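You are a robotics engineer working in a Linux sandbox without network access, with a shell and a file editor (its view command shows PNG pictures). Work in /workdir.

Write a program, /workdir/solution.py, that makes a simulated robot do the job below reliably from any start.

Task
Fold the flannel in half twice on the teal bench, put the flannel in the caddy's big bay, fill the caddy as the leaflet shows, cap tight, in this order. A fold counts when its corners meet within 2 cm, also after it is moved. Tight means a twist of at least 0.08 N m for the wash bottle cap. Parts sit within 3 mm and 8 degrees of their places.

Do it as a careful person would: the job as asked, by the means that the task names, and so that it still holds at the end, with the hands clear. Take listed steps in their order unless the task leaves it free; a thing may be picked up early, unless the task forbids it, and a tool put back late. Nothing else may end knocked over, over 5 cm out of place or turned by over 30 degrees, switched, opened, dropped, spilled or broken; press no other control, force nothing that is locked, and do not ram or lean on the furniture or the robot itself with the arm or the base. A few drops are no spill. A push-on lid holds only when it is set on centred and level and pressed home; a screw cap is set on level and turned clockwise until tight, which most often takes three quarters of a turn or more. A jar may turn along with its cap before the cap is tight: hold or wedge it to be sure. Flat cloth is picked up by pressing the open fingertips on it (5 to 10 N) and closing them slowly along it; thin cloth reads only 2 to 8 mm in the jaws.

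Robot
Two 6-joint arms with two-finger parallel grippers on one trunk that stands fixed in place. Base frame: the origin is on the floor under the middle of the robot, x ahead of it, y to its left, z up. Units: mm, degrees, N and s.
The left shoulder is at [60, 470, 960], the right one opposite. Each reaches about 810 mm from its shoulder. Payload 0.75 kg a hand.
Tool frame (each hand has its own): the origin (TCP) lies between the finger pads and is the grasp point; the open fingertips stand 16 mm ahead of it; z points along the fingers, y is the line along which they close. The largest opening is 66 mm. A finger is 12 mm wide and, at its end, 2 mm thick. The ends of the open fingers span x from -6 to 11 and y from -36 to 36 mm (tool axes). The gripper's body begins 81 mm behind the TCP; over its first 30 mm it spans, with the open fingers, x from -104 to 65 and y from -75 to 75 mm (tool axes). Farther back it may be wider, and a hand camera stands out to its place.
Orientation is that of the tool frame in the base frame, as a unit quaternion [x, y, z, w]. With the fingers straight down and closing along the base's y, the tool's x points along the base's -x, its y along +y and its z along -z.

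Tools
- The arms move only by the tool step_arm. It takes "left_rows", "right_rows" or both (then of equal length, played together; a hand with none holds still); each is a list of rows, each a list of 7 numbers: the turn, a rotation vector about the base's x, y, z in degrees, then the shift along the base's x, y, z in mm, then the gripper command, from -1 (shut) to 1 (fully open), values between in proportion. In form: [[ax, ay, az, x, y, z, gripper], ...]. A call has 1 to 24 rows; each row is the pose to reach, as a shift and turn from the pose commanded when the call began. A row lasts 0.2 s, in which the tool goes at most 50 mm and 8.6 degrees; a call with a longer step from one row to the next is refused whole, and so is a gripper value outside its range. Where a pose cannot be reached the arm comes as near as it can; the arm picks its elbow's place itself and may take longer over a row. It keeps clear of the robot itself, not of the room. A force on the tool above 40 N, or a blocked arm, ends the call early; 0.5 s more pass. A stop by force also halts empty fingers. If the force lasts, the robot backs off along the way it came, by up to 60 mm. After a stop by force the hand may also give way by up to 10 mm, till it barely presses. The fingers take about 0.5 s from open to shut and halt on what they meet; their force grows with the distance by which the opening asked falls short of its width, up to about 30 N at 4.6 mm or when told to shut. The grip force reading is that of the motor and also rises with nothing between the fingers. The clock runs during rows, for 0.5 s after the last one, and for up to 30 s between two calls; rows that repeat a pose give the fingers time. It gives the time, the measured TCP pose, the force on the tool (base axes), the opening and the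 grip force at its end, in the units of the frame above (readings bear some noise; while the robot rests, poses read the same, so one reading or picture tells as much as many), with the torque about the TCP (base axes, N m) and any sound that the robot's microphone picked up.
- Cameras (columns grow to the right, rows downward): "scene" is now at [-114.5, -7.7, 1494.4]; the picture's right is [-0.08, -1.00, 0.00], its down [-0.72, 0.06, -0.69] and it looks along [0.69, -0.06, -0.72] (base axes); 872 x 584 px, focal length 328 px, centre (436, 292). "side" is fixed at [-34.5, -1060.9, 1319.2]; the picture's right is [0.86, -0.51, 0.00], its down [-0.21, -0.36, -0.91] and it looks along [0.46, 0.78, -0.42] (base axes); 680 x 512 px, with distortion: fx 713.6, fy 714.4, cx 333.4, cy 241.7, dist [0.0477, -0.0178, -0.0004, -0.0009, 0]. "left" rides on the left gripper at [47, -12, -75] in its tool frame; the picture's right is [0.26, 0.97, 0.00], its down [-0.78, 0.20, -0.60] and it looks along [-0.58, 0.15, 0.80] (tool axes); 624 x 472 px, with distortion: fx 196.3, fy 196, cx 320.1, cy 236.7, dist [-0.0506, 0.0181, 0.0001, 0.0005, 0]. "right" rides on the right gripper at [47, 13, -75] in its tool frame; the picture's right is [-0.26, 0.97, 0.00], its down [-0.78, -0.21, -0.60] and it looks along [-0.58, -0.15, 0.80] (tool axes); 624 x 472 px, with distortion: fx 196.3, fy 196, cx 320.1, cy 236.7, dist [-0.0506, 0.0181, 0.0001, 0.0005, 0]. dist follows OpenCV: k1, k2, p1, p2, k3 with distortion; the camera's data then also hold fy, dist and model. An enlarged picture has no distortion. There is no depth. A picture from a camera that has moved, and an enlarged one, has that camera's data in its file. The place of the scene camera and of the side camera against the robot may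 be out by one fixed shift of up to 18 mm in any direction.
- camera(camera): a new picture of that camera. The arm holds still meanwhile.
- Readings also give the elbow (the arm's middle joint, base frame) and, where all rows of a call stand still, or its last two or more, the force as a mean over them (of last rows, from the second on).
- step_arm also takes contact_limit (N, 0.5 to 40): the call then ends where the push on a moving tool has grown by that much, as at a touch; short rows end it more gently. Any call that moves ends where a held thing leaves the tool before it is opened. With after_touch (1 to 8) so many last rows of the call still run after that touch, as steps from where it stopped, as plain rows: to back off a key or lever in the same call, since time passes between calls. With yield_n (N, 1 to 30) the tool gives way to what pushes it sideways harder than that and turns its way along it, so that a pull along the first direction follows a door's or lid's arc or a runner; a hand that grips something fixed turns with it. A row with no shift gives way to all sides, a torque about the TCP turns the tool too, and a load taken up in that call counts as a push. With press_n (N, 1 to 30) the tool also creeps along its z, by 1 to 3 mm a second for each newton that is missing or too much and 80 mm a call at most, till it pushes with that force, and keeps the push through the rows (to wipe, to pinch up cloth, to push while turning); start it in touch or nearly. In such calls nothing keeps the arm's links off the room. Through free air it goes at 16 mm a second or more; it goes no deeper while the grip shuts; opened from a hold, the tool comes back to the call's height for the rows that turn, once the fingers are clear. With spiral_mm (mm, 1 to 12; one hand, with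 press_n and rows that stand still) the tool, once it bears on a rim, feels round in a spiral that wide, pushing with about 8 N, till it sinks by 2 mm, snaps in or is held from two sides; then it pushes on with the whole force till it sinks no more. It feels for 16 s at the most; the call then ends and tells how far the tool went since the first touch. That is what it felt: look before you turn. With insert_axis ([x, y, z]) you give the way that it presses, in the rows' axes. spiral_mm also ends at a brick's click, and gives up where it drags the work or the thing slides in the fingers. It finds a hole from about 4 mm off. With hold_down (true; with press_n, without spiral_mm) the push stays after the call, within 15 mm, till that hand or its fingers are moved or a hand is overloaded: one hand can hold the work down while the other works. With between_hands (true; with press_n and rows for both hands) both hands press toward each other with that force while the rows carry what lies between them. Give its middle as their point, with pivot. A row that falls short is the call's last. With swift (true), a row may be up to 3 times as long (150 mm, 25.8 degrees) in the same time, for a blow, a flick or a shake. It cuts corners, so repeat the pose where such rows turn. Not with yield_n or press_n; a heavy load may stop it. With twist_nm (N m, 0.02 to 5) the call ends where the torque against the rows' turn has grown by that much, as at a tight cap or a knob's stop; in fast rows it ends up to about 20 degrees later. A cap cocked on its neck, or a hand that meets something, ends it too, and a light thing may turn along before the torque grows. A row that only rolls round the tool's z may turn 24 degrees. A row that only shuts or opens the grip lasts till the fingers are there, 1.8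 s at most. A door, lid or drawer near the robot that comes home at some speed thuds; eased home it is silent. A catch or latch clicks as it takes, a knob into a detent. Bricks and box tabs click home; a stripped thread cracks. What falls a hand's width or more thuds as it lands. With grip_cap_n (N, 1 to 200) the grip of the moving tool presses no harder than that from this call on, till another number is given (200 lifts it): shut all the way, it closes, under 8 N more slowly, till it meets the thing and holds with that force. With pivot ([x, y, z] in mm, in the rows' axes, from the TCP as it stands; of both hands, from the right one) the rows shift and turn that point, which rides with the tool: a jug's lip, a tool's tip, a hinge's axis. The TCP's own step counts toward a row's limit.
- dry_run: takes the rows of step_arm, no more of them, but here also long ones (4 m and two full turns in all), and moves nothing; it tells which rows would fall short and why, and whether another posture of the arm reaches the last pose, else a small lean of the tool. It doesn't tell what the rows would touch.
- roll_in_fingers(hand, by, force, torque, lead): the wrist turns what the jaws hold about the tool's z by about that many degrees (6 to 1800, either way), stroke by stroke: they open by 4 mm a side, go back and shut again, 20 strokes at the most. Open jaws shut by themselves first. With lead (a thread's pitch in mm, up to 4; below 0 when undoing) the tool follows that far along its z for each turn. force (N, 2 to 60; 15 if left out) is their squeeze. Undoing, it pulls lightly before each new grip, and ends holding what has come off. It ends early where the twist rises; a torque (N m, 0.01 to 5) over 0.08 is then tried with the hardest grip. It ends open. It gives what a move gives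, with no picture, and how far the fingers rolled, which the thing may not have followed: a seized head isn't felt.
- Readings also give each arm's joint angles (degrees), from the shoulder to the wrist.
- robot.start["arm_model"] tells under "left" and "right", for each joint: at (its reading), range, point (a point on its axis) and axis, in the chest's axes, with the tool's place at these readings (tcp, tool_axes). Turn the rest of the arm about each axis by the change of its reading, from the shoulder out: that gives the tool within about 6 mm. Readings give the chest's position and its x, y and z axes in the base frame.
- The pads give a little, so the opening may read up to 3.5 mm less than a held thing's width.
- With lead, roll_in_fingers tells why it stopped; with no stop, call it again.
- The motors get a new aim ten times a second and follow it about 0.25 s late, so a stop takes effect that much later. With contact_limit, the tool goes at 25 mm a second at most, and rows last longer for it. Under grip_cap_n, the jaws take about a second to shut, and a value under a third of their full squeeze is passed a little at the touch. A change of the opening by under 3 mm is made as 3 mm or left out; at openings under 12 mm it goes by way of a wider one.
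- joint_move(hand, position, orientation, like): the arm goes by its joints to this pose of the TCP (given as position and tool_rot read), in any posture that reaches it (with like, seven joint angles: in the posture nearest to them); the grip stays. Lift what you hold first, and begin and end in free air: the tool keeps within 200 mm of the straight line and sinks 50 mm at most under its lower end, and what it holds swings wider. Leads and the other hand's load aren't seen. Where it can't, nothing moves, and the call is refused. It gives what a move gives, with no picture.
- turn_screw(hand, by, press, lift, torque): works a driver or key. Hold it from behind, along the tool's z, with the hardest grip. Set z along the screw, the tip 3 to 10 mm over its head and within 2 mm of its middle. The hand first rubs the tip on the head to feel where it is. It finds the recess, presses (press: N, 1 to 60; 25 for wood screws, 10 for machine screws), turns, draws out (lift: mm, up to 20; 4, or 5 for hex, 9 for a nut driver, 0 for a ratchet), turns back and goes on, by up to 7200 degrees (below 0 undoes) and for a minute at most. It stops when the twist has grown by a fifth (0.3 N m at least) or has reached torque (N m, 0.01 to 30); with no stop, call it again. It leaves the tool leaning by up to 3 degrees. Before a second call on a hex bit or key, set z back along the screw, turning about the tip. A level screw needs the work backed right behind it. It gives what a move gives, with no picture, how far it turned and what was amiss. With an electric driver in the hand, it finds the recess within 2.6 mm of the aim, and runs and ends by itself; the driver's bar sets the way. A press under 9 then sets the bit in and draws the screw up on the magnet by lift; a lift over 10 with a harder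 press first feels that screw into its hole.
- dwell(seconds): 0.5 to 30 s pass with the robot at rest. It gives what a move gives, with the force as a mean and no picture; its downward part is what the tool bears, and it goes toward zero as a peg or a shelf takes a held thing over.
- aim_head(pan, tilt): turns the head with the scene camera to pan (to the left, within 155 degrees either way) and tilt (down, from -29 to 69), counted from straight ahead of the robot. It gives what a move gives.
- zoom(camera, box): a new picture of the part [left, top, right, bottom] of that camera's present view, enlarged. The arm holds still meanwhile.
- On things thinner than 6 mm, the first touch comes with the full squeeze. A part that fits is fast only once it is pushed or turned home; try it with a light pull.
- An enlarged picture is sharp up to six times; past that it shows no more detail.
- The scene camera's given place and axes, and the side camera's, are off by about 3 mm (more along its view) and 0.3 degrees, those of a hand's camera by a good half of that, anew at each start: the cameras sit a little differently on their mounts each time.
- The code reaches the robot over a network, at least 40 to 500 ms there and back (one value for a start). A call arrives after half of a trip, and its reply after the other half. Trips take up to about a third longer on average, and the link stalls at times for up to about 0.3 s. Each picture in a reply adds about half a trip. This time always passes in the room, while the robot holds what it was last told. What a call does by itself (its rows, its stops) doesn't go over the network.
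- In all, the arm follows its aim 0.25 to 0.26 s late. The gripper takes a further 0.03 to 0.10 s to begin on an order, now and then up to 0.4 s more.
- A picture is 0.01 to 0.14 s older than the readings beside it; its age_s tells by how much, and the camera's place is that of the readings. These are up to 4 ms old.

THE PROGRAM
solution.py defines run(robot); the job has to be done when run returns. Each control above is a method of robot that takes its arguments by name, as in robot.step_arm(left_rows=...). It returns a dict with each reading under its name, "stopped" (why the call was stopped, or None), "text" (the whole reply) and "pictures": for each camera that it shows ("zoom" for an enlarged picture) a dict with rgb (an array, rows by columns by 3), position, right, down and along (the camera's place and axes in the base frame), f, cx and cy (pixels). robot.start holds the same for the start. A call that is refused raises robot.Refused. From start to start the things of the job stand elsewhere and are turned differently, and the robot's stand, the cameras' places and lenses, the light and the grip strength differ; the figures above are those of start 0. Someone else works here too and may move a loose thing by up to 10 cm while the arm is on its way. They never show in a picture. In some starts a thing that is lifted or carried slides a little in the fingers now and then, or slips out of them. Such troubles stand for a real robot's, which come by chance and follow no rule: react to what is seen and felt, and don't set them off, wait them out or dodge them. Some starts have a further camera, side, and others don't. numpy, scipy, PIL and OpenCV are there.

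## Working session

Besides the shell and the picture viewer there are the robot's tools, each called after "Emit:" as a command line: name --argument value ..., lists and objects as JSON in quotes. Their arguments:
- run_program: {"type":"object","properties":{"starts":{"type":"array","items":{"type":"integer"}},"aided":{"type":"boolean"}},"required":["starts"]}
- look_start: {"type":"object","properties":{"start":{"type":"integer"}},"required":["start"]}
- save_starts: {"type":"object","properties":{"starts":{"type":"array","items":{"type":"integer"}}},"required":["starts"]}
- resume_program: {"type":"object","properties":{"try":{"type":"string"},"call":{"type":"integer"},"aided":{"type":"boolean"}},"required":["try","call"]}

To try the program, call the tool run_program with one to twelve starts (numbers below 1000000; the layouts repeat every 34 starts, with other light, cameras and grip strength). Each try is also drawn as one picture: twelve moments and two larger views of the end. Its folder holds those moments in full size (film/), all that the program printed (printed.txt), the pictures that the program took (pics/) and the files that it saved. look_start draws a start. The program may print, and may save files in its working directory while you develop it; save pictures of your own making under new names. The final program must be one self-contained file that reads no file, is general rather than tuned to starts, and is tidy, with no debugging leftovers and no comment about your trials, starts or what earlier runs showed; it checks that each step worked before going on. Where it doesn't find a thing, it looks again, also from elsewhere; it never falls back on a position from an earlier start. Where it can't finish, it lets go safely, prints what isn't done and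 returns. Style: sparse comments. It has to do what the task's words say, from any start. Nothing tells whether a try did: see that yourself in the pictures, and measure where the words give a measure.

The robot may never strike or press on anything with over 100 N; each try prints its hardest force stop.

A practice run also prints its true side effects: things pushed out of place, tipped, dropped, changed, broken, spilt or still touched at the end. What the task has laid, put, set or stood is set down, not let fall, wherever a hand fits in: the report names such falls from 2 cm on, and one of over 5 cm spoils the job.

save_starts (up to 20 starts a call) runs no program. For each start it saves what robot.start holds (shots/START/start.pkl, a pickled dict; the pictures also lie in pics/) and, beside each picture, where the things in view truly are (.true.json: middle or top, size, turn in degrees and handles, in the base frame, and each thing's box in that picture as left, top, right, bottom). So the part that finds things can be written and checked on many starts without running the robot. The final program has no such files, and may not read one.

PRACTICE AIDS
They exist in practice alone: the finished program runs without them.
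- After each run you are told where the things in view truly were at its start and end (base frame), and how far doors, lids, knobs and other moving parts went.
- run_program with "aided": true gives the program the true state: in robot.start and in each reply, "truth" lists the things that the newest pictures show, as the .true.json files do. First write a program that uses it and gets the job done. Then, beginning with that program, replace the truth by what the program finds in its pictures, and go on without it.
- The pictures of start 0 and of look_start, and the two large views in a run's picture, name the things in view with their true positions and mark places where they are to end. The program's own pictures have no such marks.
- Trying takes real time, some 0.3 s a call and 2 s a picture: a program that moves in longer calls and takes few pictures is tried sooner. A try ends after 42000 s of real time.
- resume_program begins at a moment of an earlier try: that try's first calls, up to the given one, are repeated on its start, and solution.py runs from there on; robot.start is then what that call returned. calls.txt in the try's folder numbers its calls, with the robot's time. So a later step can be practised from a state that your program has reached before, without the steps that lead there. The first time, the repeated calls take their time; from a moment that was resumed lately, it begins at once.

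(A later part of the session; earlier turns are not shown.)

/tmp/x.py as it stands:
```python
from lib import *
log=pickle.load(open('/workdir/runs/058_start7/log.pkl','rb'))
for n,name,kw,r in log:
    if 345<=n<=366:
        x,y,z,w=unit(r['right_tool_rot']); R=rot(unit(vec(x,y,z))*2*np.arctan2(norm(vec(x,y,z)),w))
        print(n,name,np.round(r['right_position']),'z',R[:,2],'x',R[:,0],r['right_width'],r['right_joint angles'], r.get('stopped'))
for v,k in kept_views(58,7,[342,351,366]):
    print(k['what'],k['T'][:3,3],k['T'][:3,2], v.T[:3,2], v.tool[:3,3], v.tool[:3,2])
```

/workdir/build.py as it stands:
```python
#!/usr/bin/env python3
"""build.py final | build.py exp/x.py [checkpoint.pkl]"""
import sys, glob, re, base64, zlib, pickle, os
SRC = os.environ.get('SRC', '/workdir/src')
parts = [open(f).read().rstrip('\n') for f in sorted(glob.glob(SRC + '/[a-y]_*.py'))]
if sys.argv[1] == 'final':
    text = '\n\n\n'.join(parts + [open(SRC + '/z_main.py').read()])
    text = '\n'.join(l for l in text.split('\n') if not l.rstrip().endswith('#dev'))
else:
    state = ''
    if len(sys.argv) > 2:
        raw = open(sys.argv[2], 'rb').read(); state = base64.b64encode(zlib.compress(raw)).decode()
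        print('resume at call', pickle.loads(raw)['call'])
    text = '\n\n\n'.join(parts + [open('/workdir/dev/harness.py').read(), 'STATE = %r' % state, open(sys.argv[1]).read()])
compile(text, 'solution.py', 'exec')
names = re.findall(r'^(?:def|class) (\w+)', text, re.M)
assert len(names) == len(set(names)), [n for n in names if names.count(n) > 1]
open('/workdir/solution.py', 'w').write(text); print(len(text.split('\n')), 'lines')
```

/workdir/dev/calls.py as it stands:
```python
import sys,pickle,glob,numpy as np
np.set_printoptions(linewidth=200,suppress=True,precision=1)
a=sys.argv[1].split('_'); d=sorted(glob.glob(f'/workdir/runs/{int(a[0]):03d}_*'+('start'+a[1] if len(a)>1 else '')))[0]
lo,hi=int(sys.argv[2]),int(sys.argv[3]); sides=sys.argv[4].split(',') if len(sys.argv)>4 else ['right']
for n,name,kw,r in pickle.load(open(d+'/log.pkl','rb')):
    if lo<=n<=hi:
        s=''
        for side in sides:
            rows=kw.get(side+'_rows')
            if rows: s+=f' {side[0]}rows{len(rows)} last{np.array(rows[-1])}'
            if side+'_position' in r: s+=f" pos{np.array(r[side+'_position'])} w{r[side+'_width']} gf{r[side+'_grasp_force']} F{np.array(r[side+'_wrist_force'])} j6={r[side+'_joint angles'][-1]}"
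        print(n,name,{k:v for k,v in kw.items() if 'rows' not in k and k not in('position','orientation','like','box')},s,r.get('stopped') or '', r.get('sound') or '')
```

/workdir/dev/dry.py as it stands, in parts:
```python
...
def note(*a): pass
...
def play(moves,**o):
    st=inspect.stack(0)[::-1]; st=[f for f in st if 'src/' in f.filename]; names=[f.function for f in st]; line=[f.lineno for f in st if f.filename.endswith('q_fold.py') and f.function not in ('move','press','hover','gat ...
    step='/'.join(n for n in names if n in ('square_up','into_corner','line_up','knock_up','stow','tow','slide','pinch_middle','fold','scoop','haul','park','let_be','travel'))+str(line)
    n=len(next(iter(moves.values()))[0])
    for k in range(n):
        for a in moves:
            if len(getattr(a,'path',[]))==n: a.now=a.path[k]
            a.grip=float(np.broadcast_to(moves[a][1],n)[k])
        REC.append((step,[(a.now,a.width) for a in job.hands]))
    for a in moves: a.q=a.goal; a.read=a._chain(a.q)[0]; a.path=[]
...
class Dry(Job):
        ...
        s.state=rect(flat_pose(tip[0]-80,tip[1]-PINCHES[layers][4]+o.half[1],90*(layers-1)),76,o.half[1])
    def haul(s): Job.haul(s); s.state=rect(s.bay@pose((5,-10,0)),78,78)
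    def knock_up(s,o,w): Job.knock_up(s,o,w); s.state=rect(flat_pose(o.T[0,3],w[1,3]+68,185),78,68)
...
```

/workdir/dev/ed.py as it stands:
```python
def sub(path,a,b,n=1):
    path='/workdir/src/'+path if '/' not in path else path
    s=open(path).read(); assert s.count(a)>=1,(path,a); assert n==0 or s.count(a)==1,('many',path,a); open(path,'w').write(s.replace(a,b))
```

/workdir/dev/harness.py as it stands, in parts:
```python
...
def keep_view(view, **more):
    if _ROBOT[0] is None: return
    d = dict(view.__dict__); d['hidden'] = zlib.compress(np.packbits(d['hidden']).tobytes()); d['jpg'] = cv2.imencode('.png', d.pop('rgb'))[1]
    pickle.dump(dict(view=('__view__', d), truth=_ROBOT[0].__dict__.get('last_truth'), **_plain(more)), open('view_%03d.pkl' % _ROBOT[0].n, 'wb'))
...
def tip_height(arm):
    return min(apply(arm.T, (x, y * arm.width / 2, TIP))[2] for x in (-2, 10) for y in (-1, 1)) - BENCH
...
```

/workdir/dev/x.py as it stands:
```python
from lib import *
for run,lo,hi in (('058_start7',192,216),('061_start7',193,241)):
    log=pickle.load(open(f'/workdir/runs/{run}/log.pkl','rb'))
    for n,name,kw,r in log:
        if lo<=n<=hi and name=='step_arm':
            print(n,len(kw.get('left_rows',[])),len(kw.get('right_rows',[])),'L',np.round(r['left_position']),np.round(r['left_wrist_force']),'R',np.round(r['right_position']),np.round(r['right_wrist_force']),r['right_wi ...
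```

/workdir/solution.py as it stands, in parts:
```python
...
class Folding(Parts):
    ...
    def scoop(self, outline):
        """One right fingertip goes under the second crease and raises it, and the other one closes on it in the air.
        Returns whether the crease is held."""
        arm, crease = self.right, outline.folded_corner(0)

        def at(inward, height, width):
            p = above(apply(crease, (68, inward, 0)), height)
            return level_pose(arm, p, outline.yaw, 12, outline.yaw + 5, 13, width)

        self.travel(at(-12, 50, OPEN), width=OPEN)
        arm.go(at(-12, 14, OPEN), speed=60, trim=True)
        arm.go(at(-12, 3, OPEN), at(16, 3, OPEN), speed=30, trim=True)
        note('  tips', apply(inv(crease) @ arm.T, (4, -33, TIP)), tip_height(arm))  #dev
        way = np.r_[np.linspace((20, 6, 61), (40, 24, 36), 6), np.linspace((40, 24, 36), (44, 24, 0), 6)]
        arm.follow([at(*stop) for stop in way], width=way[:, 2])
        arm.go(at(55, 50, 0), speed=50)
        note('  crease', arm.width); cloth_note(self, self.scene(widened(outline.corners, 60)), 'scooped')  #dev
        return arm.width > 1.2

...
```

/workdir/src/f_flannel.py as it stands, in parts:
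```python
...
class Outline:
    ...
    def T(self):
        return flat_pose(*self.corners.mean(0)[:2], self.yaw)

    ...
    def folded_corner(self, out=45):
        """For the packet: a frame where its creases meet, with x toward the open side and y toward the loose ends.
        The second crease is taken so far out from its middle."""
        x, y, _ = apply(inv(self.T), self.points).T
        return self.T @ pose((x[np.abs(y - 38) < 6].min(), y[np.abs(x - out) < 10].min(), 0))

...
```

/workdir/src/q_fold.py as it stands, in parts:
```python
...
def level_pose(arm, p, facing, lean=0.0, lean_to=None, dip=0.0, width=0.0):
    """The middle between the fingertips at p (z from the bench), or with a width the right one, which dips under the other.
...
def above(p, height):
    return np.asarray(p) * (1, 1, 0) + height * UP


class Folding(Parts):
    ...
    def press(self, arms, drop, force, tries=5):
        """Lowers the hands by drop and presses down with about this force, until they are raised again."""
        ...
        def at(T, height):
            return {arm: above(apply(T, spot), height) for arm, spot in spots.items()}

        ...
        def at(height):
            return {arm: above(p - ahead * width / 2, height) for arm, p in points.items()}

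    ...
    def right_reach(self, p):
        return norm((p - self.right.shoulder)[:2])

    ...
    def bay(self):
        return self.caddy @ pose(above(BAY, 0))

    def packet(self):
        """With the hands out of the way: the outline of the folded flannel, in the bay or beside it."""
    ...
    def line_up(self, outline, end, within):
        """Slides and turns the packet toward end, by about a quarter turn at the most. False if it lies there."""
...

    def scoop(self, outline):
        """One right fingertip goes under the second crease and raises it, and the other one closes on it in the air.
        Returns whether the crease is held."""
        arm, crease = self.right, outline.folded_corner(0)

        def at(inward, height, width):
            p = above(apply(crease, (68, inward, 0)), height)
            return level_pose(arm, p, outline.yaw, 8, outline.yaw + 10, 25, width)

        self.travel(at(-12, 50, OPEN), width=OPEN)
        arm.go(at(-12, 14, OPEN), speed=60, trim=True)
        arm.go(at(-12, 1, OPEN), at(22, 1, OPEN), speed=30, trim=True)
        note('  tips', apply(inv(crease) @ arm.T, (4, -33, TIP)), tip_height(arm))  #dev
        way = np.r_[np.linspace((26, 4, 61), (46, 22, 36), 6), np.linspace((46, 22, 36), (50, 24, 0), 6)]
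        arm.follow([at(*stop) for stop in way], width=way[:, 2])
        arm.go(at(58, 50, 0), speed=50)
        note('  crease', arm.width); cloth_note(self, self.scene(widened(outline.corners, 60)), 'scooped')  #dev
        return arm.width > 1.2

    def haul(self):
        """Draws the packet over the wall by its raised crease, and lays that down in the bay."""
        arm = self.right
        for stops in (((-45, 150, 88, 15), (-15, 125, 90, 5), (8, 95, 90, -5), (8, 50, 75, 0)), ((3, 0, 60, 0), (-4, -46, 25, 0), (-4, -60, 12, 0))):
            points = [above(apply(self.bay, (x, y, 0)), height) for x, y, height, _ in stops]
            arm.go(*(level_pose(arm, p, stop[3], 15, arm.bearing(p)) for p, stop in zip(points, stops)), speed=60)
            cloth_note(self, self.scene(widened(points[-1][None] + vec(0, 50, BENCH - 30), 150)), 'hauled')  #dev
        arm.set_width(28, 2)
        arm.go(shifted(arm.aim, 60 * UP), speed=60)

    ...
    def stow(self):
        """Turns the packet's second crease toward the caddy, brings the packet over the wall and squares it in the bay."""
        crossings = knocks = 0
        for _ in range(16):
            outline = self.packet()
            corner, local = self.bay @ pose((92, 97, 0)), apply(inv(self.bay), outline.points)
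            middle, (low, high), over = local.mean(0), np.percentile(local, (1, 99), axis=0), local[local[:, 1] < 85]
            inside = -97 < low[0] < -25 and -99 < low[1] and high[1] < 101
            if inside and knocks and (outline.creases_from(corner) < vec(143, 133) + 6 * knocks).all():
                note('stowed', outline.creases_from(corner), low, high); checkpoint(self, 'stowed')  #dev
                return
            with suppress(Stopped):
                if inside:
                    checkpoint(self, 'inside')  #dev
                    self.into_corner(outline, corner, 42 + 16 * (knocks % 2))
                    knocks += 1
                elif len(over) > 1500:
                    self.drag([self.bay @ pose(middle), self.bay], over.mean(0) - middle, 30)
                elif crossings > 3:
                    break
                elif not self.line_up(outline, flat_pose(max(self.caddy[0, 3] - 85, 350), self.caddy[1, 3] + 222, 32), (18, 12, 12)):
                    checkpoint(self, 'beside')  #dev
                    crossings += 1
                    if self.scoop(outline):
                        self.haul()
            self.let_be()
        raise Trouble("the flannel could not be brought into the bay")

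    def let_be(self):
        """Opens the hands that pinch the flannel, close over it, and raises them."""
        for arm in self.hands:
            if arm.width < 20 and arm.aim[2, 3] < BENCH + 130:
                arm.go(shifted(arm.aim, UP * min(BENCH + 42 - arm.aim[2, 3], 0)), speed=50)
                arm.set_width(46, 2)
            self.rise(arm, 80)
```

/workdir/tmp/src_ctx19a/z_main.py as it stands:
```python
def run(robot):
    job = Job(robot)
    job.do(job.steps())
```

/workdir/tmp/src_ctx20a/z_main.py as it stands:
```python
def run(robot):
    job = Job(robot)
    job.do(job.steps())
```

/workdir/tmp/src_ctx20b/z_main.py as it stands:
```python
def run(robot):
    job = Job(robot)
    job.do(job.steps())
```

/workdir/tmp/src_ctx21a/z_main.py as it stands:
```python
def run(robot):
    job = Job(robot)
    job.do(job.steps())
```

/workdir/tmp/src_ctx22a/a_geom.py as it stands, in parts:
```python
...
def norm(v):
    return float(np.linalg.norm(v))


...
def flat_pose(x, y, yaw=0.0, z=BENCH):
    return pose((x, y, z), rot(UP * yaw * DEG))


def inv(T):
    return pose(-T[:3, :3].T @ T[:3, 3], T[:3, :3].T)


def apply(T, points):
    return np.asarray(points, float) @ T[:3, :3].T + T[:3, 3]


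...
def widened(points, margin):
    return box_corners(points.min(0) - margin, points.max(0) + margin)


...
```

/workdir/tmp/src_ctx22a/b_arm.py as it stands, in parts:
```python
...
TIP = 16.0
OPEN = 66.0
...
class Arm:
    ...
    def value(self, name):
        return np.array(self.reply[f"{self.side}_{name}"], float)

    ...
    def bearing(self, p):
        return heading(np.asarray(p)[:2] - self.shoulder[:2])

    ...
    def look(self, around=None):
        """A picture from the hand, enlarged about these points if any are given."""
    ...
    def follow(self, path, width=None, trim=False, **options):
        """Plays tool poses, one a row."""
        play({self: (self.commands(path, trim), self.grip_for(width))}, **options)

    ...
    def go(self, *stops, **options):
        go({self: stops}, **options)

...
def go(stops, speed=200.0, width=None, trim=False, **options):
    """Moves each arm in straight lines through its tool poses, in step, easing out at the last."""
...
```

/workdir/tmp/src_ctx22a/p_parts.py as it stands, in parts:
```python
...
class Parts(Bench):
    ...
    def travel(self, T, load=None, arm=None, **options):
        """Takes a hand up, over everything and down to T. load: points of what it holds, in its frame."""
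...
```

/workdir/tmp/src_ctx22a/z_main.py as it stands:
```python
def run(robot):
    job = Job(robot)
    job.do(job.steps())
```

View /workdir/tmp/a.png

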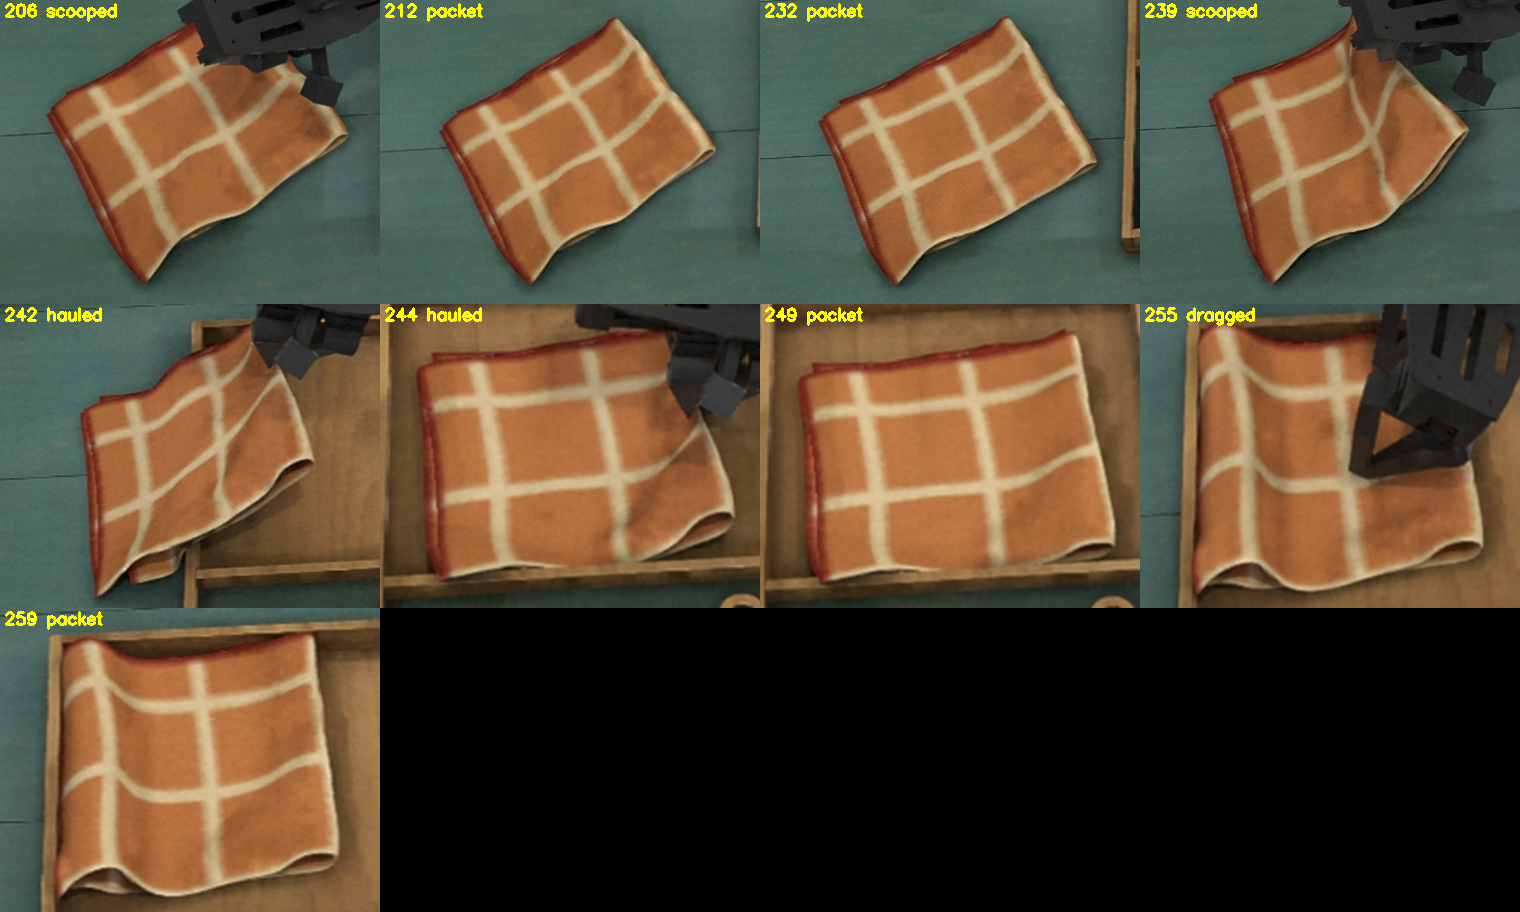

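```bash
cd /workdir/dev; cat > /tmp/e.py <<'EOF'
from ed import sub
sub('q_fold.py', '''level_pose(arm, p, outline.yaw, 10, arm.bearing(p), 11, width)''', '''level_pose(arm, p, outline.yaw, 8, outline.yaw + 10, 25, width)''')
sub('q_fold.py', '''at(16, 1, OPEN), speed=30''', '''at(22, 1, OPEN), speed=30''')
sub('q_fold.py', '''np.r_[np.linspace((20, 4, 61), (40, 24, 36), 6), np.linspace((40, 24, 36), (44, 24, 0), 6)]''', '''np.r_[np.linspace((26, 4, 61), (46, 22, 36), 6), np.linspace((46, 22, 36), (50, 24, 0), 6)]''')
sub('q_fold.py', '''arm.go(at(55, 50, 0), speed=50)''', '''arm.go(at(58, 50, 0), speed=50)''')
EOF
python3 - < /tmp/e.py; ONLY=scoop python3 dry.py; cd ..; for s in 2 16 15; do ./build.py exp/st.py runs/168_start$s/ck_beside.pkl; done
```

```text
0 [435.0, -70.0]
1 [435.0, -20.0]
     stow/scoop[344] {'Rcaddy': 1}
2 [435.0, -120.0]
3 [485.0, -70.0]
5 [535.0, -170.0]
7 [385.0, -70.0]
8 [485.0, -170.0]
14 [435.0, -170.0]
27 [485.0, -120.0]
resume at call 189
2257 lines
resume at call 174
2257 lines
resume at call 198
2257 lines
```

Emit:
resume_program --try "168_start15" --call 198 --aided true

```text
start 15: the program ran to its end; ended at 1062 s after 314 calls; force stops 0; side effects: none; picture: runs/170_start15/film.png
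truly, at the start (base frame, mm): flannel middle [414.0, 344.0, 741.0], its own corners [[254.0, 497.0, 741.0], [261.0, 195.0, 741.0], [565.0, 197.0, 741.0], [557.0, 499.0, 743.0]], 100% lying open; teal bench top [570.0, 130.0, 740.0], turned -90.0 degrees; caddy's big bay top [501.0, -20.0, 748.0], turned -90.0 degrees; velvet record brush middle [275.0, -199.0, 758.0], turned -90.0 degrees; record wash bottle middle [458.0, -365.0, 780.0], turned -154.0 degrees; record weight middle [426.0, -211.0, 758.0], turned -7.0 degrees; spindle adapter middle [407.0, -293.0, 749.0], turned -106.0 degrees; spindle adapter middle [500.0, -294.0, 749.0], turned 142.0 degrees; stylus brush middle [687.0, -267.0, 760.0], turned -93.0 degrees; wash bottle cap middle [323.0, -340.0, 749.0], turned 97.0 degrees; record care caddy middle [435.0, -20.0, 761.0], turned -90.0 degrees; brush stand middle [545.0, -185.0, 749.0], turned 180.0 degrees; leaflet middle [761.0, 34.0, 873.0], turned -85.0 degrees
truly, at the end (base frame, mm): flannel middle [505.0, -1.0, 754.0], its own corners [[581.0, 70.0, 750.0], [574.0, 42.0, 758.0], [571.0, 76.0, 750.0], [564.0, 76.0, 749.0]], 28% lying open; teal bench top [570.0, 130.0, 740.0], turned -90.0 degrees; caddy's big bay top [502.0, -20.0, 748.0], turned -90.0 degrees; velvet record brush middle [275.0, -199.0, 758.0], turned -90.0 degrees; record wash bottle middle [458.0, -365.0, 780.0], turned -154.0 degrees; record weight middle [426.0, -211.0, 758.0], turned -7.0 degrees; spindle adapter middle [407.0, -293.0, 749.0], turned -106.0 degrees; spindle adapter middle [500.0, -294.0, 749.0], turned 142.0 degrees; stylus brush middle [687.0, -267.0, 760.0], turned -93.0 degrees; wash bottle cap middle [323.0, -340.0, 749.0], turned 97.0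 degrees; brush stand middle [545.0, -185.0, 749.0], turned 180.0 degrees
```

```bash
cd /workdir/dev; python3 pk.py 170 | tail -8; grep -E "  tips \[ ?-?[0-9]|crease|STOP" ../runs/170_start15/notes.txt | cut -c1-110; cat /workdir/dev/harness.py | head -90
```

```text
  441 q0 y-4 179x133 -8,16 -6,11 -1,0 t53 m42 s 
  452 q0 y1 155x164 1,16 2,10 -31,-1 t43 m37 s  K(163,-169,-164)
  463 q0 y85 135x174 7,5 2,0 -7,1 t52 m37 s 
  472 q0 y-2 157x161 2,16 3,10 -29,-1 t44 m36 s  K(161,-169,-157)
  482 q0 y87 148x166 12,2 3,0 -4,11 t49 m30 s 
  492 q0 y0 154x168 7,19 7,10 -29,-1 t38 m41 s  K(167,-157,-167)
  503 q0 y85 135x174 10,4 3,0 -7,0 t53 m37 s 
  512 q0 y-4 152x165 5,17 5,10 -28,5 t40 m37 s  stowed [162.
[203 423s]   tips [69.22 21.    6.08] 3.07
[205 427s]   crease 0.00
[234 490s]   tips [68.96 20.74  5.32] 2.43
[236 495s]   crease 1.80
# ---- dev harness (never in the final file)
import pickle, time, base64, zlib, traceback
np.set_printoptions(linewidth=200, suppress=True, precision=2)
_NOTES = []
class Logged:
    def __init__(s, robot, first=0):
        s._r = robot; s.n = first; s.start = robot.start; s.Refused = robot.Refused; s.log = [(first, 'start', {}, s._slim(robot.start))]
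        s.truth = {}; s._truth(robot.start); s.clock = robot.start.get('clock', 0)
    def _truth(s, r):
        t = r.get('truth')
        if t: s.last_truth = t
    def _slim(s, r):
        r = dict(r); r['pictures'] = {k: {a: b for a, b in p.items() if a != 'rgb'} for k, p in (r.get('pictures') or {}).items()}
        return r
    def __getattr__(s, name):
        f = getattr(s._r, name)
        def call(**kw):
            r = f(**kw); s.n += 1; s.log.append((s.n, name, kw, s._slim(r))); s._truth(r); s.clock = r.get('clock', s.clock)
            if r.get('stopped'): note('STOP', r['stopped'])
            if 'heard' in r.get('text', ''): note('SOUND', [l for l in r['text'].split('\n') if 'heard' in l])
            return r
        return call
_ROBOT = [None]
def note(*a):
    r = _ROBOT[0]
    line = ('[%d %.0fs] ' % (r.n, r.clock) if r else '') + ' '.join(('%.2f' % x) if isinstance(x, float) else str(x) for x in a)
    _NOTES.append(line)
    if r is None: print(line)
    else:
        with open('notes.txt', 'a') as f: f.write(line + '\n')
KEPT = ('Part', 'Solid', 'Pattern')
def _plain(o):
    if isinstance(o, View): return ('__view__', {k: v for k, v in o.__dict__.items() if k not in ('rgb', 'hidden')})
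    if type(o).__name__ in KEPT: return ('__obj__', type(o).__name__, _plain(o.__dict__))
    if isinstance(o, dict): return {k: _plain(v) for k, v in o.items() if k not in ('robot', 'pictures', 'dev_at')}
    if type(o) in (list, tuple): return type(o)(_plain(v) for v in o)
    if type(o).__name__ == 'Arm': return ('__arm__', o.side)
    return o
def checkpoint(job, name):
    if _ROBOT[0] is None: return
    st = dict(call=job.robot.n, job=_plain(job.__dict__), left=_plain(job.left.__dict__), right=_plain(job.right.__dict__))
    name += '+' * sum(('CHECKPOINT ' + name) == l.split('] ', 1)[-1].rstrip('+') for l in _NOTES)
    pickle.dump(st, open('ck_%s.pkl' % name, 'wb')); note('CHECKPOINT', name)
def restore(robot, st):
    job = Job.__new__(Job); arms = {side: Arm.__new__(Arm) for side in ('left', 'right')}
    def back(o):
        if type(o) is tuple and len(o) > 1 and isinstance(o[0], str):
            if o[0] == '__arm__': return arms[o[1]]
            if o[0] == '__view__':
                v = View.__new__(View); v.__dict__.update(o[1]); v.hidden = np.zeros(v.size[::-1].astype(int), bool); return v
            if o[0] == '__obj__':
                c = globals()[o[1]]; v = c.__new__(c); v.__dict__.update(back(o[2])); return v
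        if isinstance(o, dict): return {k: back(v) for k, v in o.items()}
        if type(o) in (list, tuple): return type(o)(back(v) for v in o)
        return o
    for side, a in arms.items(): a.adrift = False; a.push = 0.0; a.__dict__.update(back(st[side])); a.robot = robot; a.limits[2, 0] = 19 * DEG
    job.__dict__.update(back(st['job'])); job.robot = robot
    job.__dict__.setdefault('area', job.caddy[:3, 3].copy())
    if isinstance(job.leaflet, Solid): job.leaflet = inv(job.leaflet.back) @ pose((-87, 0, 0))
    job.__dict__.setdefault('load', None)
    job.__dict__.setdefault('parts', [Part(name) for name in KINDS for _ in range(2 if name == 'adapter' else 1)])
    job.__dict__.setdefault('pattern', None); job.hands = job.left, job.right
    for p in job.parts: p.__dict__.setdefault('upset', False)
    return job
def keep(name, **things):
    pickle.dump(_plain(things), open('%s.pkl' % name, 'wb'))
def keep_view(view, **more):
    if _ROBOT[0] is None: return
    d = dict(view.__dict__); d['hidden'] = zlib.compress(np.packbits(d['hidden']).tobytes()); d['jpg'] = cv2.imencode('.png', d.pop('rgb'))[1]
    pickle.dump(dict(view=('__view__', d), truth=_ROBOT[0].__dict__.get('last_truth'), **_plain(more)), open('view_%03d.pkl' % _ROBOT[0].n, 'wb'))
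def true_thing(robot, name):
    return [t for t in robot.__dict__.get('last_truth', []) if t['name'] == name]
def run(robot):
    st = pickle.loads(zlib.decompress(base64.b64decode(STATE))) if STATE else None
    robot = Logged(robot, st['call'] if st else 0); _ROBOT[0] = robot; t0 = time.time()
    try:
        experiment(restore(robot, st) if st else Job(robot))
    except Exception:
        note(traceback.format_exc()); print(traceback.format_exc()[-150:])
    note('END wall', time.time() - t0, 'cpu', time.process_time())
    pickle.dump(robot.log, open('log.pkl', 'wb'))
def tip_height(arm):
    return min(apply(arm.T, (x, y * arm.width / 2, TIP))[2] for x in (-2, 10) for y in (-1, 1)) - BENCH
def cloth_note(job, view, what, **more):
    keep_view(view, what=what, **more)
    f = true_thing(job.robot, 'flannel'); c = true_thing(job.robot, 'record care caddy')
    if c: job.off = np.r_[job.caddy[:2, 3] - c[0]['centre'][:2], 0]
    if not f: return
    P = np.array(f[0]['own_corners']) + getattr(job, 'off', 0) - UP * BENCH
    D = np.linalg.norm(P[:, None] - P[None], axis=2)
```

```bash
cd /workdir; cat exp/e_base.py; cat dev/kv.py; python3 dev/calls.py 170_15 200 206 right 2>&1 | cut -c1-220
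```

```text
def nose_pose(arm, p, facing, way=None, lean=15.0):
    for lean in np.arange(lean, 60, 0.5):
        T = hand_pose(p + UP * (BENCH + 6 * np.sin(lean * DEG)), facing, lean, way) @ pose((-4, 0, -TIP))
        if arm.stretch(T) < -10:
            break
    return T

def snap(self, what, arm=None, r=150):
    cloth_note(self, self.scene(widened(above((arm or self.right).aim[:3, 3] + vec(0, 50, 0), BENCH + 20)[None], r)), what)

def slant(self, yaw=38):
    outline, q = self.packet()
    end = flat_pose(max(self.caddy[0, 3] - 70, 385), self.caddy[1, 3] + 232, yaw)
    self.slide(outline, end, {self.left: vec(40, 45, 0), self.right: vec(-48, -20, 0)})
    self.let_be()
    checkpoint(self, 'slanted')

def haul(self, d=26, W=40, force=6, s=70, high=75, dip=0):
    arm = self.right
    outline, q = self.packet()
    F = outline.folded_corner(0 if outline.yaw > 0 else 90)
    x, y, _ = apply(inv(F), outline.points).T
    nose = y[np.abs(x - s) < 10].min()
    facing = heading(F[:3, 0])
    def at(inward, height):
        return nose_pose(arm, above(apply(F, (s, nose + d - W / 2 + inward, 0)), height), facing, facing + 5 + dip)
    self.travel(at(0, 50), arm=arm, width=W)
    arm.go(at(0, 30), speed=60, trim=True)
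    keep_view(arm.look(widened(apply(F, (s, nose, 0))[None], 50)), what='nose', seen=[apply(F, (s, nose, 12))])
    arm.go(at(0, 15), speed=40, trim=True)
    self.press([arm], 13, force, 3)
    note('  tips', apply(inv(F) @ arm.T, (4, 0, TIP)) - (s, nose, 0), 'lean', 180 - tilt_of(arm.aim), facing)
    self.gather([arm], force)
    note('  pinch', arm.width)
    snap(self, 'pinched')
    arm.go(at(6, 35), at(high * 0.4, high), speed=50)
    note('  held', arm.width)
    snap(self, 'lifted')
    checkpoint(self, 'lifted')
    carry(self, facing, high)

def carry(self, facing, high):
    arm = self.right
    def over(y, height, facing, x=-10):
        p = above(apply(self.bay, (x, y, 0)), height)
        return nose_pose(arm, p, facing, arm.bearing(p))
    arm.go(over(135, high + 5, facing / 3, -25), over(100, high + 5, -5, 5), over(50, high - 10, 0, 5), speed=60)
    snap(self, 'half')
    arm.go(over(0, 60, 0, 0), over(-40, 25, 0), over(-52, 12, 0), speed=60)
    snap(self, 'laid')
    arm.set_width(28, 2)
    arm.go(shifted(arm.aim, 60 * UP), speed=60)
    self.let_be()
    self.packet()
    checkpoint(self, 'hauled')

def scoop_pose(arm, p, facing, dip, width, lean=12.0):
    for lean in np.arange(lean, 60, 0.5):
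        T = pose(p + UP * (BENCH + 6 * np.sin(lean * DEG)), rot(toward(facing) * dip * DEG) @ hand_pose(p, facing, lean)[:3, :3]) @ pose((-4, width / 2, -TIP))
        if arm.stretch(T) < -10:
            break
    return T

def scoop(self, dip=14, s=70, high=85, rise=24, push=16, more=24, go_on=True):
    arm = self.right
    outline, q = self.packet()
    F = outline.folded_corner(0 if outline.yaw > -20 else 90)
    x, y, _ = apply(inv(F), outline.points).T
    nose = y[np.abs(x - s) < 10].min()
    facing = heading(F[:3, 0])
    def at(inward, height, width):
        return scoop_pose(arm, above(apply(F, (s, nose + inward, 0)), height), facing, dip, width)
    def peek(what):
        keep_view(arm.look(widened(apply(arm.aim, (4, 0, TIP))[None], 30)), what=what)
    self.travel(at(-12, 50, 66), arm=arm, width=66)
    arm.go(at(-12, 14, 66), speed=60, trim=True)
    arm.go(at(-12, 3, 66), at(push, 3, 66), speed=30, trim=True)
    note('  tips', apply(inv(F) @ arm.T, (4, -33, TIP)) - (s, nose, 0), tip_height(arm), 'lean', 180 - tilt_of(arm.aim), facing)
    snap(self, 'pushed'); peek('pushed')
    ws = np.linspace(66, 36, 7)[1:]
    arm.follow([at(push + more * k, 3 + (rise - 3) * k, w) for k, w in zip(np.linspace(0, 1, 7)[1:], ws)], width=ws)
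    snap(self, 'scooped'); peek('scooped')
    ws = np.linspace(36, 0, 6)[1:]
    arm.follow([at(push + more + 4 * k, rise, w) for k, w in zip(np.linspace(0, 1, 6)[1:], ws)], width=ws)
    note('  pinch', arm.width)
    snap(self, 'pinched'); peek('pinched')
    if arm.width < 1.2 or not go_on:
        return
    arm.go(at(push + more + high * 0.3, high, 0), speed=50)
    note('  held', arm.width)
    checkpoint(self, 'lifted')
    carry(self, facing, high)
# kv.py RUN_start cols width calls...   montage of kept views
from lib import *
r,s=sys.argv[1].split('_'); cols,w=int(sys.argv[2]),int(sys.argv[3])
sel=sys.argv[4:]
calls=[int(a) for a in sel if a.isdigit()] or None; whats=[a for a in sel if not a.isdigit()]
ims=[];names=[]
for v,k in kept_views(int(r),int(s),calls):
    if whats and k.get('what') not in whats: continue
    im=bgr(v.rgb)
    for key,col in (('guess',(255,0,0)),('seen',(0,255,0)),('marks',(0,255,255)),('ends',(255,0,255)),('lines',(255,255,255))):
        p=k.get(key)
        if p is not None and np.shape(p)[-1]==3:
            for u in v.project(np.reshape(p,(-1,3))): cv2.circle(im,tuple(int(a) for a in u),1 if key=='lines' else 4,col,-1)
    ims.append(cv2.resize(im,(w,int(w*.7)),interpolation=cv2.INTER_AREA)); names.append(k['file'][-7:-4]+' '+str(k.get('what')))
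save(montage(ims,cols,names,1.0)); print(len(ims))
200 step_arm {}  rrows24 last[  37.3  -17.6   29.9   65.9  602.9 -208.5    1. ] pos[399.2 149.1 825.5] w66.0 gf0.1 F[-2.  -1.1  2.4] j6=12.2  
201 step_arm {}  rrows2 last[ 0.  -0.  -0.   0.   0.  -2.8  1. ] pos[399. 149. 821.] w66.0 gf0.0 F[-0.6 -0.1  1.7] j6=12.1  
202 step_arm {}  rrows4 last[  0.9  -0.6  -0.8  10.   -0.5 -27.3   1. ] pos[405.2 147.6 792.4] w66.0 gf0.0 F[ -7.7 -10.8   2.8] j6=9.8  
203 step_arm {}  rrows9 last[  2.9  -2.5  -2.2 -30.4  26.6 -20.4   1. ] pos[383.  173.9 778.3] w66.0 gf0.0 F[1.  0.2 2.3] j6=13.2  
204 step_arm {}  rrows12 last[ 0.1 -0.1  0.   8.6 -0.9 11.2 -1. ] pos[381.9 174.5 783.3] w0.0 gf25.8 F[-6.2 -9.3  3.7] j6=14.6  
205 step_arm {}  rrows3 last[  2.1  -1.    0.2 -10.2  12.7  51.5  -1. ] pos[377.4 180.6 808.2] w0.0 gf25.1 F[-0.2  0.1 -3.9] j6=17.9  
206 zoom {'camera': 'scene'}   
```

```bash
cd /workdir; cat > exp/s_base.py <<'EOF'
def try_scoop(self, dip=13, s=68, push=16, rise=24, more=24, z=3, force=0, to=5, lean=12, mid=36, haul=False, arm=None, spot=None):
    arm = arm or self.right
    for _ in range(3):
        outline = self.packet()
        if not self.line_up(outline, flat_pose(*(spot or (max(self.caddy[0, 3] - 85, 350), self.caddy[1, 3] + 222, 32))), (18, 12, 12)):
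            break
        self.let_be()
    crease = outline.folded_corner(0)
    def at(inward, height, width):
        return level_pose(arm, above(apply(crease, (s, inward, 0)), height), outline.yaw, lean, outline.yaw + to, dip, width)
    def peek(what):
        keep_view(arm.look(widened(apply(arm.aim, (4, -arm.width / 4, TIP))[None], 30)), what=what)
    self.travel(at(-12, 50, OPEN), arm=arm, width=OPEN)
    arm.go(at(-12, 14, OPEN), speed=60, trim=True)
    if force:
        self.press([arm], 14 - z, force, 2)
        arm.go(at(push, z, OPEN), speed=30)
    else:
        arm.go(at(-12, z, OPEN), at(push, z, OPEN), speed=30, trim=True)
    note('  tips', apply(inv(crease) @ arm.T, (4, -33, TIP)), tip_height(arm), (inv(crease) @ arm.T)[:3, 2], arm.value('wrist_force'))
    peek('pushed')
    way = np.linspace((push + more / 6, z + (rise - z) / 6, 66 - (66 - mid) / 6), (push + more, rise, mid), 6)
    arm.follow([at(*stop) for stop in way], width=way[:, 2])
    note('  tips', apply(inv(crease) @ arm.T, (4, -arm.width / 2, TIP)))
    peek('scooped')
    way = np.linspace((push + more, rise, mid), (push + more + 4, rise, 0), 6)
    arm.follow([at(*stop) for stop in way], width=way[:, 2])
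    note('  tips', apply(inv(crease) @ arm.T, (4, -arm.width / 2, TIP)))
    peek('pinched')
    arm.go(at(push + more + 15, 50, 0), speed=50)
    note('  crease', arm.width)
    if haul and arm.width > 1.2:
        self.haul()
    self.let_be()
EOF
cat > exp/s1.py <<'EOF'
#include s_base.py
def experiment(job):
    try_scoop(job)
    try_scoop(job, dip=25, z=0, force=2)
    try_scoop(job, dip=13, arm=job.left, lean=5)
    try_scoop(job, dip=25, arm=job.left, lean=5)
    job.packet()
EOF
head -3 exp/e3.py; grep -n "include" build.py
```

```text
def experiment(job):
    rb = job.robot; arm = job.right
    r = rb.joint_move(hand=arm.side, position=list(arm.value('position')), orientation=list(arm.value('tool_rot')), like=list(arm.value('joint angles')))
```

```bash
cd /workdir; cat build.py; ls exp | tail -30
```

```text
#!/usr/bin/env python3
"""build.py final | build.py exp/x.py [checkpoint.pkl]"""
import sys, glob, re, base64, zlib, pickle, os
SRC = os.environ.get('SRC', '/workdir/src')
parts = [open(f).read().rstrip('\n') for f in sorted(glob.glob(SRC + '/[a-y]_*.py'))]
if sys.argv[1] == 'final':
    text = '\n\n\n'.join(parts + [open(SRC + '/z_main.py').read()])
    text = '\n'.join(l for l in text.split('\n') if not l.rstrip().endswith('#dev'))
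else:
    state = ''
    if len(sys.argv) > 2:
        raw = open(sys.argv[2], 'rb').read(); state = base64.b64encode(zlib.compress(raw)).decode()
        print('resume at call', pickle.loads(raw)['call'])
    text = '\n\n\n'.join(parts + [open('/workdir/dev/harness.py').read(), 'STATE = %r' % state, open(sys.argv[1]).read()])
compile(text, 'solution.py', 'exec')
names = re.findall(r'^(?:def|class) (\w+)', text, re.M)
assert len(names) == len(set(names)), [n for n in names if names.count(n) > 1]
open('/workdir/solution.py', 'w').write(text); print(len(text.split('\n')), 'lines')
q5.py
q6.py
q7.py
r1.py
r2.py
r3.py
r4.py
r5.py
r6.py
s1.py
s_base.py
st.py
t1.py
t2.py
t3.py
v1.py
v2.py
v3.py
v4.py
w1.py
w2.py
w3.py
x1.py
x2.py
x3.py
x4.py
y1.py
y2.py
y3.py
y4.py
```

```bash
cd /workdir; cat exp/s_base.py exp/s1.py > tmp/x.py; ./build.py tmp/x.py runs/168_start15/ck_beside.pkl
```

```text
resume at call 198
2296 lines
```

Emit:
resume_program --try "168_start15" --call 198 --aided true

```text
start 15: the program ran to its end; ended at 594 s after 101 calls; force stops 0; side effects: none; picture: runs/171_start15/film.png
truly, at the start (base frame, mm): flannel middle [414.0, 344.0, 741.0], its own corners [[254.0, 497.0, 741.0], [261.0, 195.0, 741.0], [565.0, 197.0, 741.0], [557.0, 499.0, 743.0]], 100% lying open; teal bench top [570.0, 130.0, 740.0], turned -90.0 degrees; caddy's big bay top [501.0, -20.0, 748.0], turned -90.0 degrees; velvet record brush middle [275.0, -199.0, 758.0], turned -90.0 degrees; record wash bottle middle [458.0, -365.0, 780.0], turned -154.0 degrees; record weight middle [426.0, -211.0, 758.0], turned -7.0 degrees; spindle adapter middle [407.0, -293.0, 749.0], turned -106.0 degrees; spindle adapter middle [500.0, -294.0, 749.0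], turned 142.0 degrees; stylus brush middle [687.0, -267.0, 760.0], turned -93.0 degrees; wash bottle cap middle [323.0, -340.0, 749.0], turned 97.0 degrees; record care caddy middle [435.0, -20.0, 761.0], turned -90.0 degrees; brush stand middle [545.0, -185.0, 749.0], turned 180.0 degrees; leaflet middle [761.0, 34.0, 873.0], turned -85.0 degrees
truly, at the end (base frame, mm): flannel middle [355.0, 217.0, 746.0], its own corners [[396.0, 304.0, 741.0], [380.0, 314.0, 743.0], [378.0, 315.0, 741.0], [382.0, 307.0, 741.0]], 27% lying open; teal bench top [570.0, 130.0, 740.0], turned -90.0 degrees; caddy's big bay top [501.0, -20.0, 748.0], turned -90.0 degrees; velvet record brush middle [275.0, -199.0, 758.0], turned -90.0 degrees; record wash bottle middle [458.0, -365.0, 780.0], turned -154.0 degrees; record weight middle [426.0, -211.0, 758.0], turned -7.0 degrees; spindle adapter middle [407.0, -293.0, 749.0], turned -106.0 degrees; spindle adapter middle [500.0, -294.0, 749.0], turned 142.0 degrees; stylus brush middle [687.0, -267.0, 760.0], turned -93.0 degrees; wash bottle cap middle [323.0, -340.0, 749.0], turned 97.0 degrees; brush stand middle [545.0, -185.0, 749.0], turned 180.0 degrees
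```

```bash
cd /workdir/dev; python3 pk.py 171 | tail -8; grep -E "  tips \[ ?-?[0-9]|crease|STOP" ../runs/171_start15/notes.txt | cut -c1-130; python3 kv.py 171_15 3 480 pushed scooped pinched
```

```text
171_start15 
  199 q0 y38 148x156 7,9 16,7 11,6 t21 m17 s  X
  215 q0 y35 150x157 8,9 17,7 14,6 t20 m19 s  X
  232 q0 y33 149x156 9,10 18,9 14,7 t30 m20 s 
  250 q0 y31 149x158 9,9 18,9 15,7 t22 m20 s  X
  265 q0 y32 150x157 9,10 19,9 16,9 t21 m21 s 
  284 q0 y30 149x158 9,10 19,9 16,8 t21 m21 s  X
  299 q0 y31 151x156 10,10 19,10 17,9 t32 m21 s 
[203 422s]   tips [68.97 14.55  8.  ] 4.13 [ 0.67  0.22 -0.71] [ 0.6 -0.5  3.2]
[205 425s]   tips [65.82 40.28 28.41]
[207 427s]   tips [67.49 44.22 27.02]
[209 428s]   crease 0.00
[220 451s]   tips [69.92 14.54  4.61] 1.24 [ 0.63  0.38 -0.68] [2.4 3.1 4.5]
[222 454s]   tips [68.3  38.31 27.93]
[224 456s]   tips [66.67 41.94 24.61]
[226 457s]   crease 2.10
[253 517s]   tips [68.41 14.09  3.26] 2.76 [ 0.08  0.23 -0.97] [ 5.8 -5.8 -3.2]
[255 519s]   tips [68.35 39.01 23.68]
[257 521s]   tips [67.16 43.02 23.99]
[259 523s]   crease 3.10
[287 579s]   tips [68.23 13.73  3.72] 3.25 [ 0.09  0.42 -0.9 ] [ 5.9 -7.3 -3.9]
[289 581s]   tips [68.37 38.23 24.  ]
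[291 584s]   tips [68.02 42.52 24.25]
[293 585s]   crease 3.10
12
```

View /workdir/tmp/a.png

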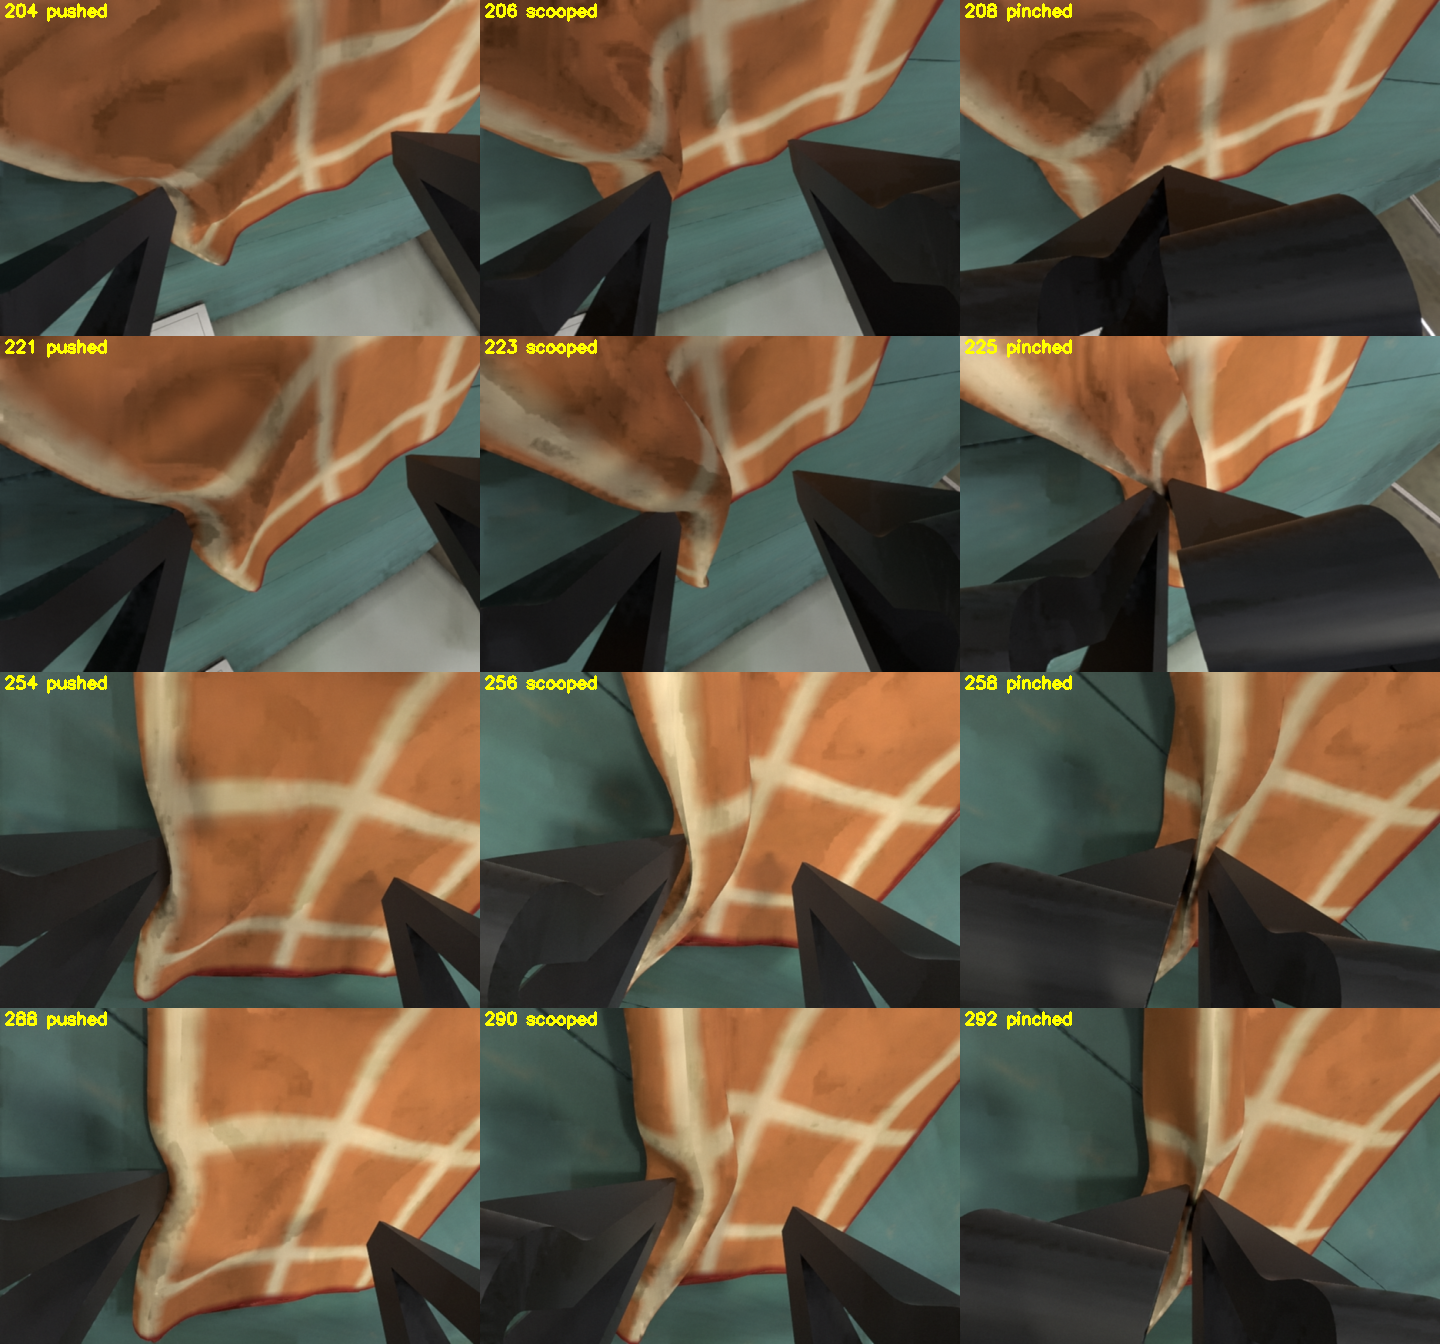

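```bash
cd /workdir; cat > exp/s1.py <<'EOF'
def experiment(job):
    try_scoop(job, dip=16, arm=job.left, lean=5, haul=True)
    job.stow()
EOF
sed -i 's/self.haul()/self.haul(arm)/' exp/s_base.py
cd dev; cat > /tmp/e.py <<'EOF'
from ed import sub
sub('q_fold.py', '''level_pose(arm, p, outline.yaw, 8, outline.yaw + 10, 25, width)''', '''level_pose(arm, p, outline.yaw, 6, outline.yaw + 5, 16, width)''')
sub('q_fold.py', '''arm.go(at(-12, 1, OPEN), at(22, 1, OPEN), speed=30''', '''arm.go(at(-12, 2, OPEN), at(17, 2, OPEN), speed=30''')
sub('q_fold.py', '''np.r_[np.linspace((26, 4, 61), (46, 22, 36), 6), np.linspace((46, 22, 36), (50, 24, 0), 6)]''', '''np.r_[np.linspace((21, 5, 61), (41, 22, 36), 6), np.linspace((41, 22, 36), (45, 22, 0), 6)]''')
sub('q_fold.py', '''arm.go(at(58, 50, 0), speed=50)''', '''arm.go(at(55, 50, 0), speed=50)''')
sub('q_fold.py', '''    def scoop(self, outline):
        """One right fingertip goes''', '''    def scoop(self, arm, outline):
        """One fingertip goes''')
sub('q_fold.py', '''        arm, crease = self.right, outline.folded_corner(0)
''', '''        crease = outline.folded_corner(0)
''')
sub('q_fold.py', '''self.travel(at(-12, 50, OPEN), width=OPEN)''', '''self.travel(at(-12, 50, OPEN), arm=arm, width=OPEN)''')
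sub('q_fold.py', '''    def haul(self):
        """Draws the packet over the wall by its raised crease, and lays that down in the bay."""
        arm = self.right
''', '''    def haul(self, arm):
        """Draws the packet over the wall by its raised crease, and lays that down in the bay."""
''')
sub('q_fold.py', '''                    if self.scoop(outline):
                        self.haul()
''', '''                    arm = self.left if self.right_reach(outline.T[:3, 3]) > 718 else self.right
                    if self.scoop(arm, outline):
                        self.haul(arm)
''')
EOF
python3 - < /tmp/e.py; sed -i 's/def haul(s): Job.haul(s);/def haul(s,a): Job.haul(s,a);/' dry.py; python3 - <<'EOF'
import numpy as np
for c in [(385,-70),(435,-20),(435,-70),(435,-120),(435,-170),(485,-70),(485,-120),(485,-170),(535,-170)]:
    p=np.array([max(c[0]-85,350),c[1]+222]); e=np.array([c[0]+62,c[1]-60])
    print(c, np.linalg.norm(p-(60,-470)).round(), np.linalg.norm(e-(60,470)).round())
EOF
ONLY=stow python3 dry.py 1; cd ..;  cat exp/s_base.py exp/s1.py > tmp/x.py; ./build.py tmp/x.py runs/168_start15/ck_beside.pkl
```

```text
(385, -70) 686.0 714.0
(435, -20) 732.0 702.0
(435, -70) 686.0 742.0
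(435, -120) 641.0 783.0
(435, -170) 597.0 825.0
(485, -70) 709.0 773.0
(485, -120) 665.0 812.0
(485, -170) 623.0 853.0
(535, -170) 652.0 882.0
1 [435.0, -20.0]
     stow/line_up/slide/travel[114] {'hh': 4}
     stow/line_up/slide[115] {'hh': 5}
     stow/line_up/slide[116] {'hh': 5}
     stow/line_up/slide[117] {'hh': 4}
     stow/haul[358] {'Lcaddy': 0}
resume at call 198
2292 lines
```

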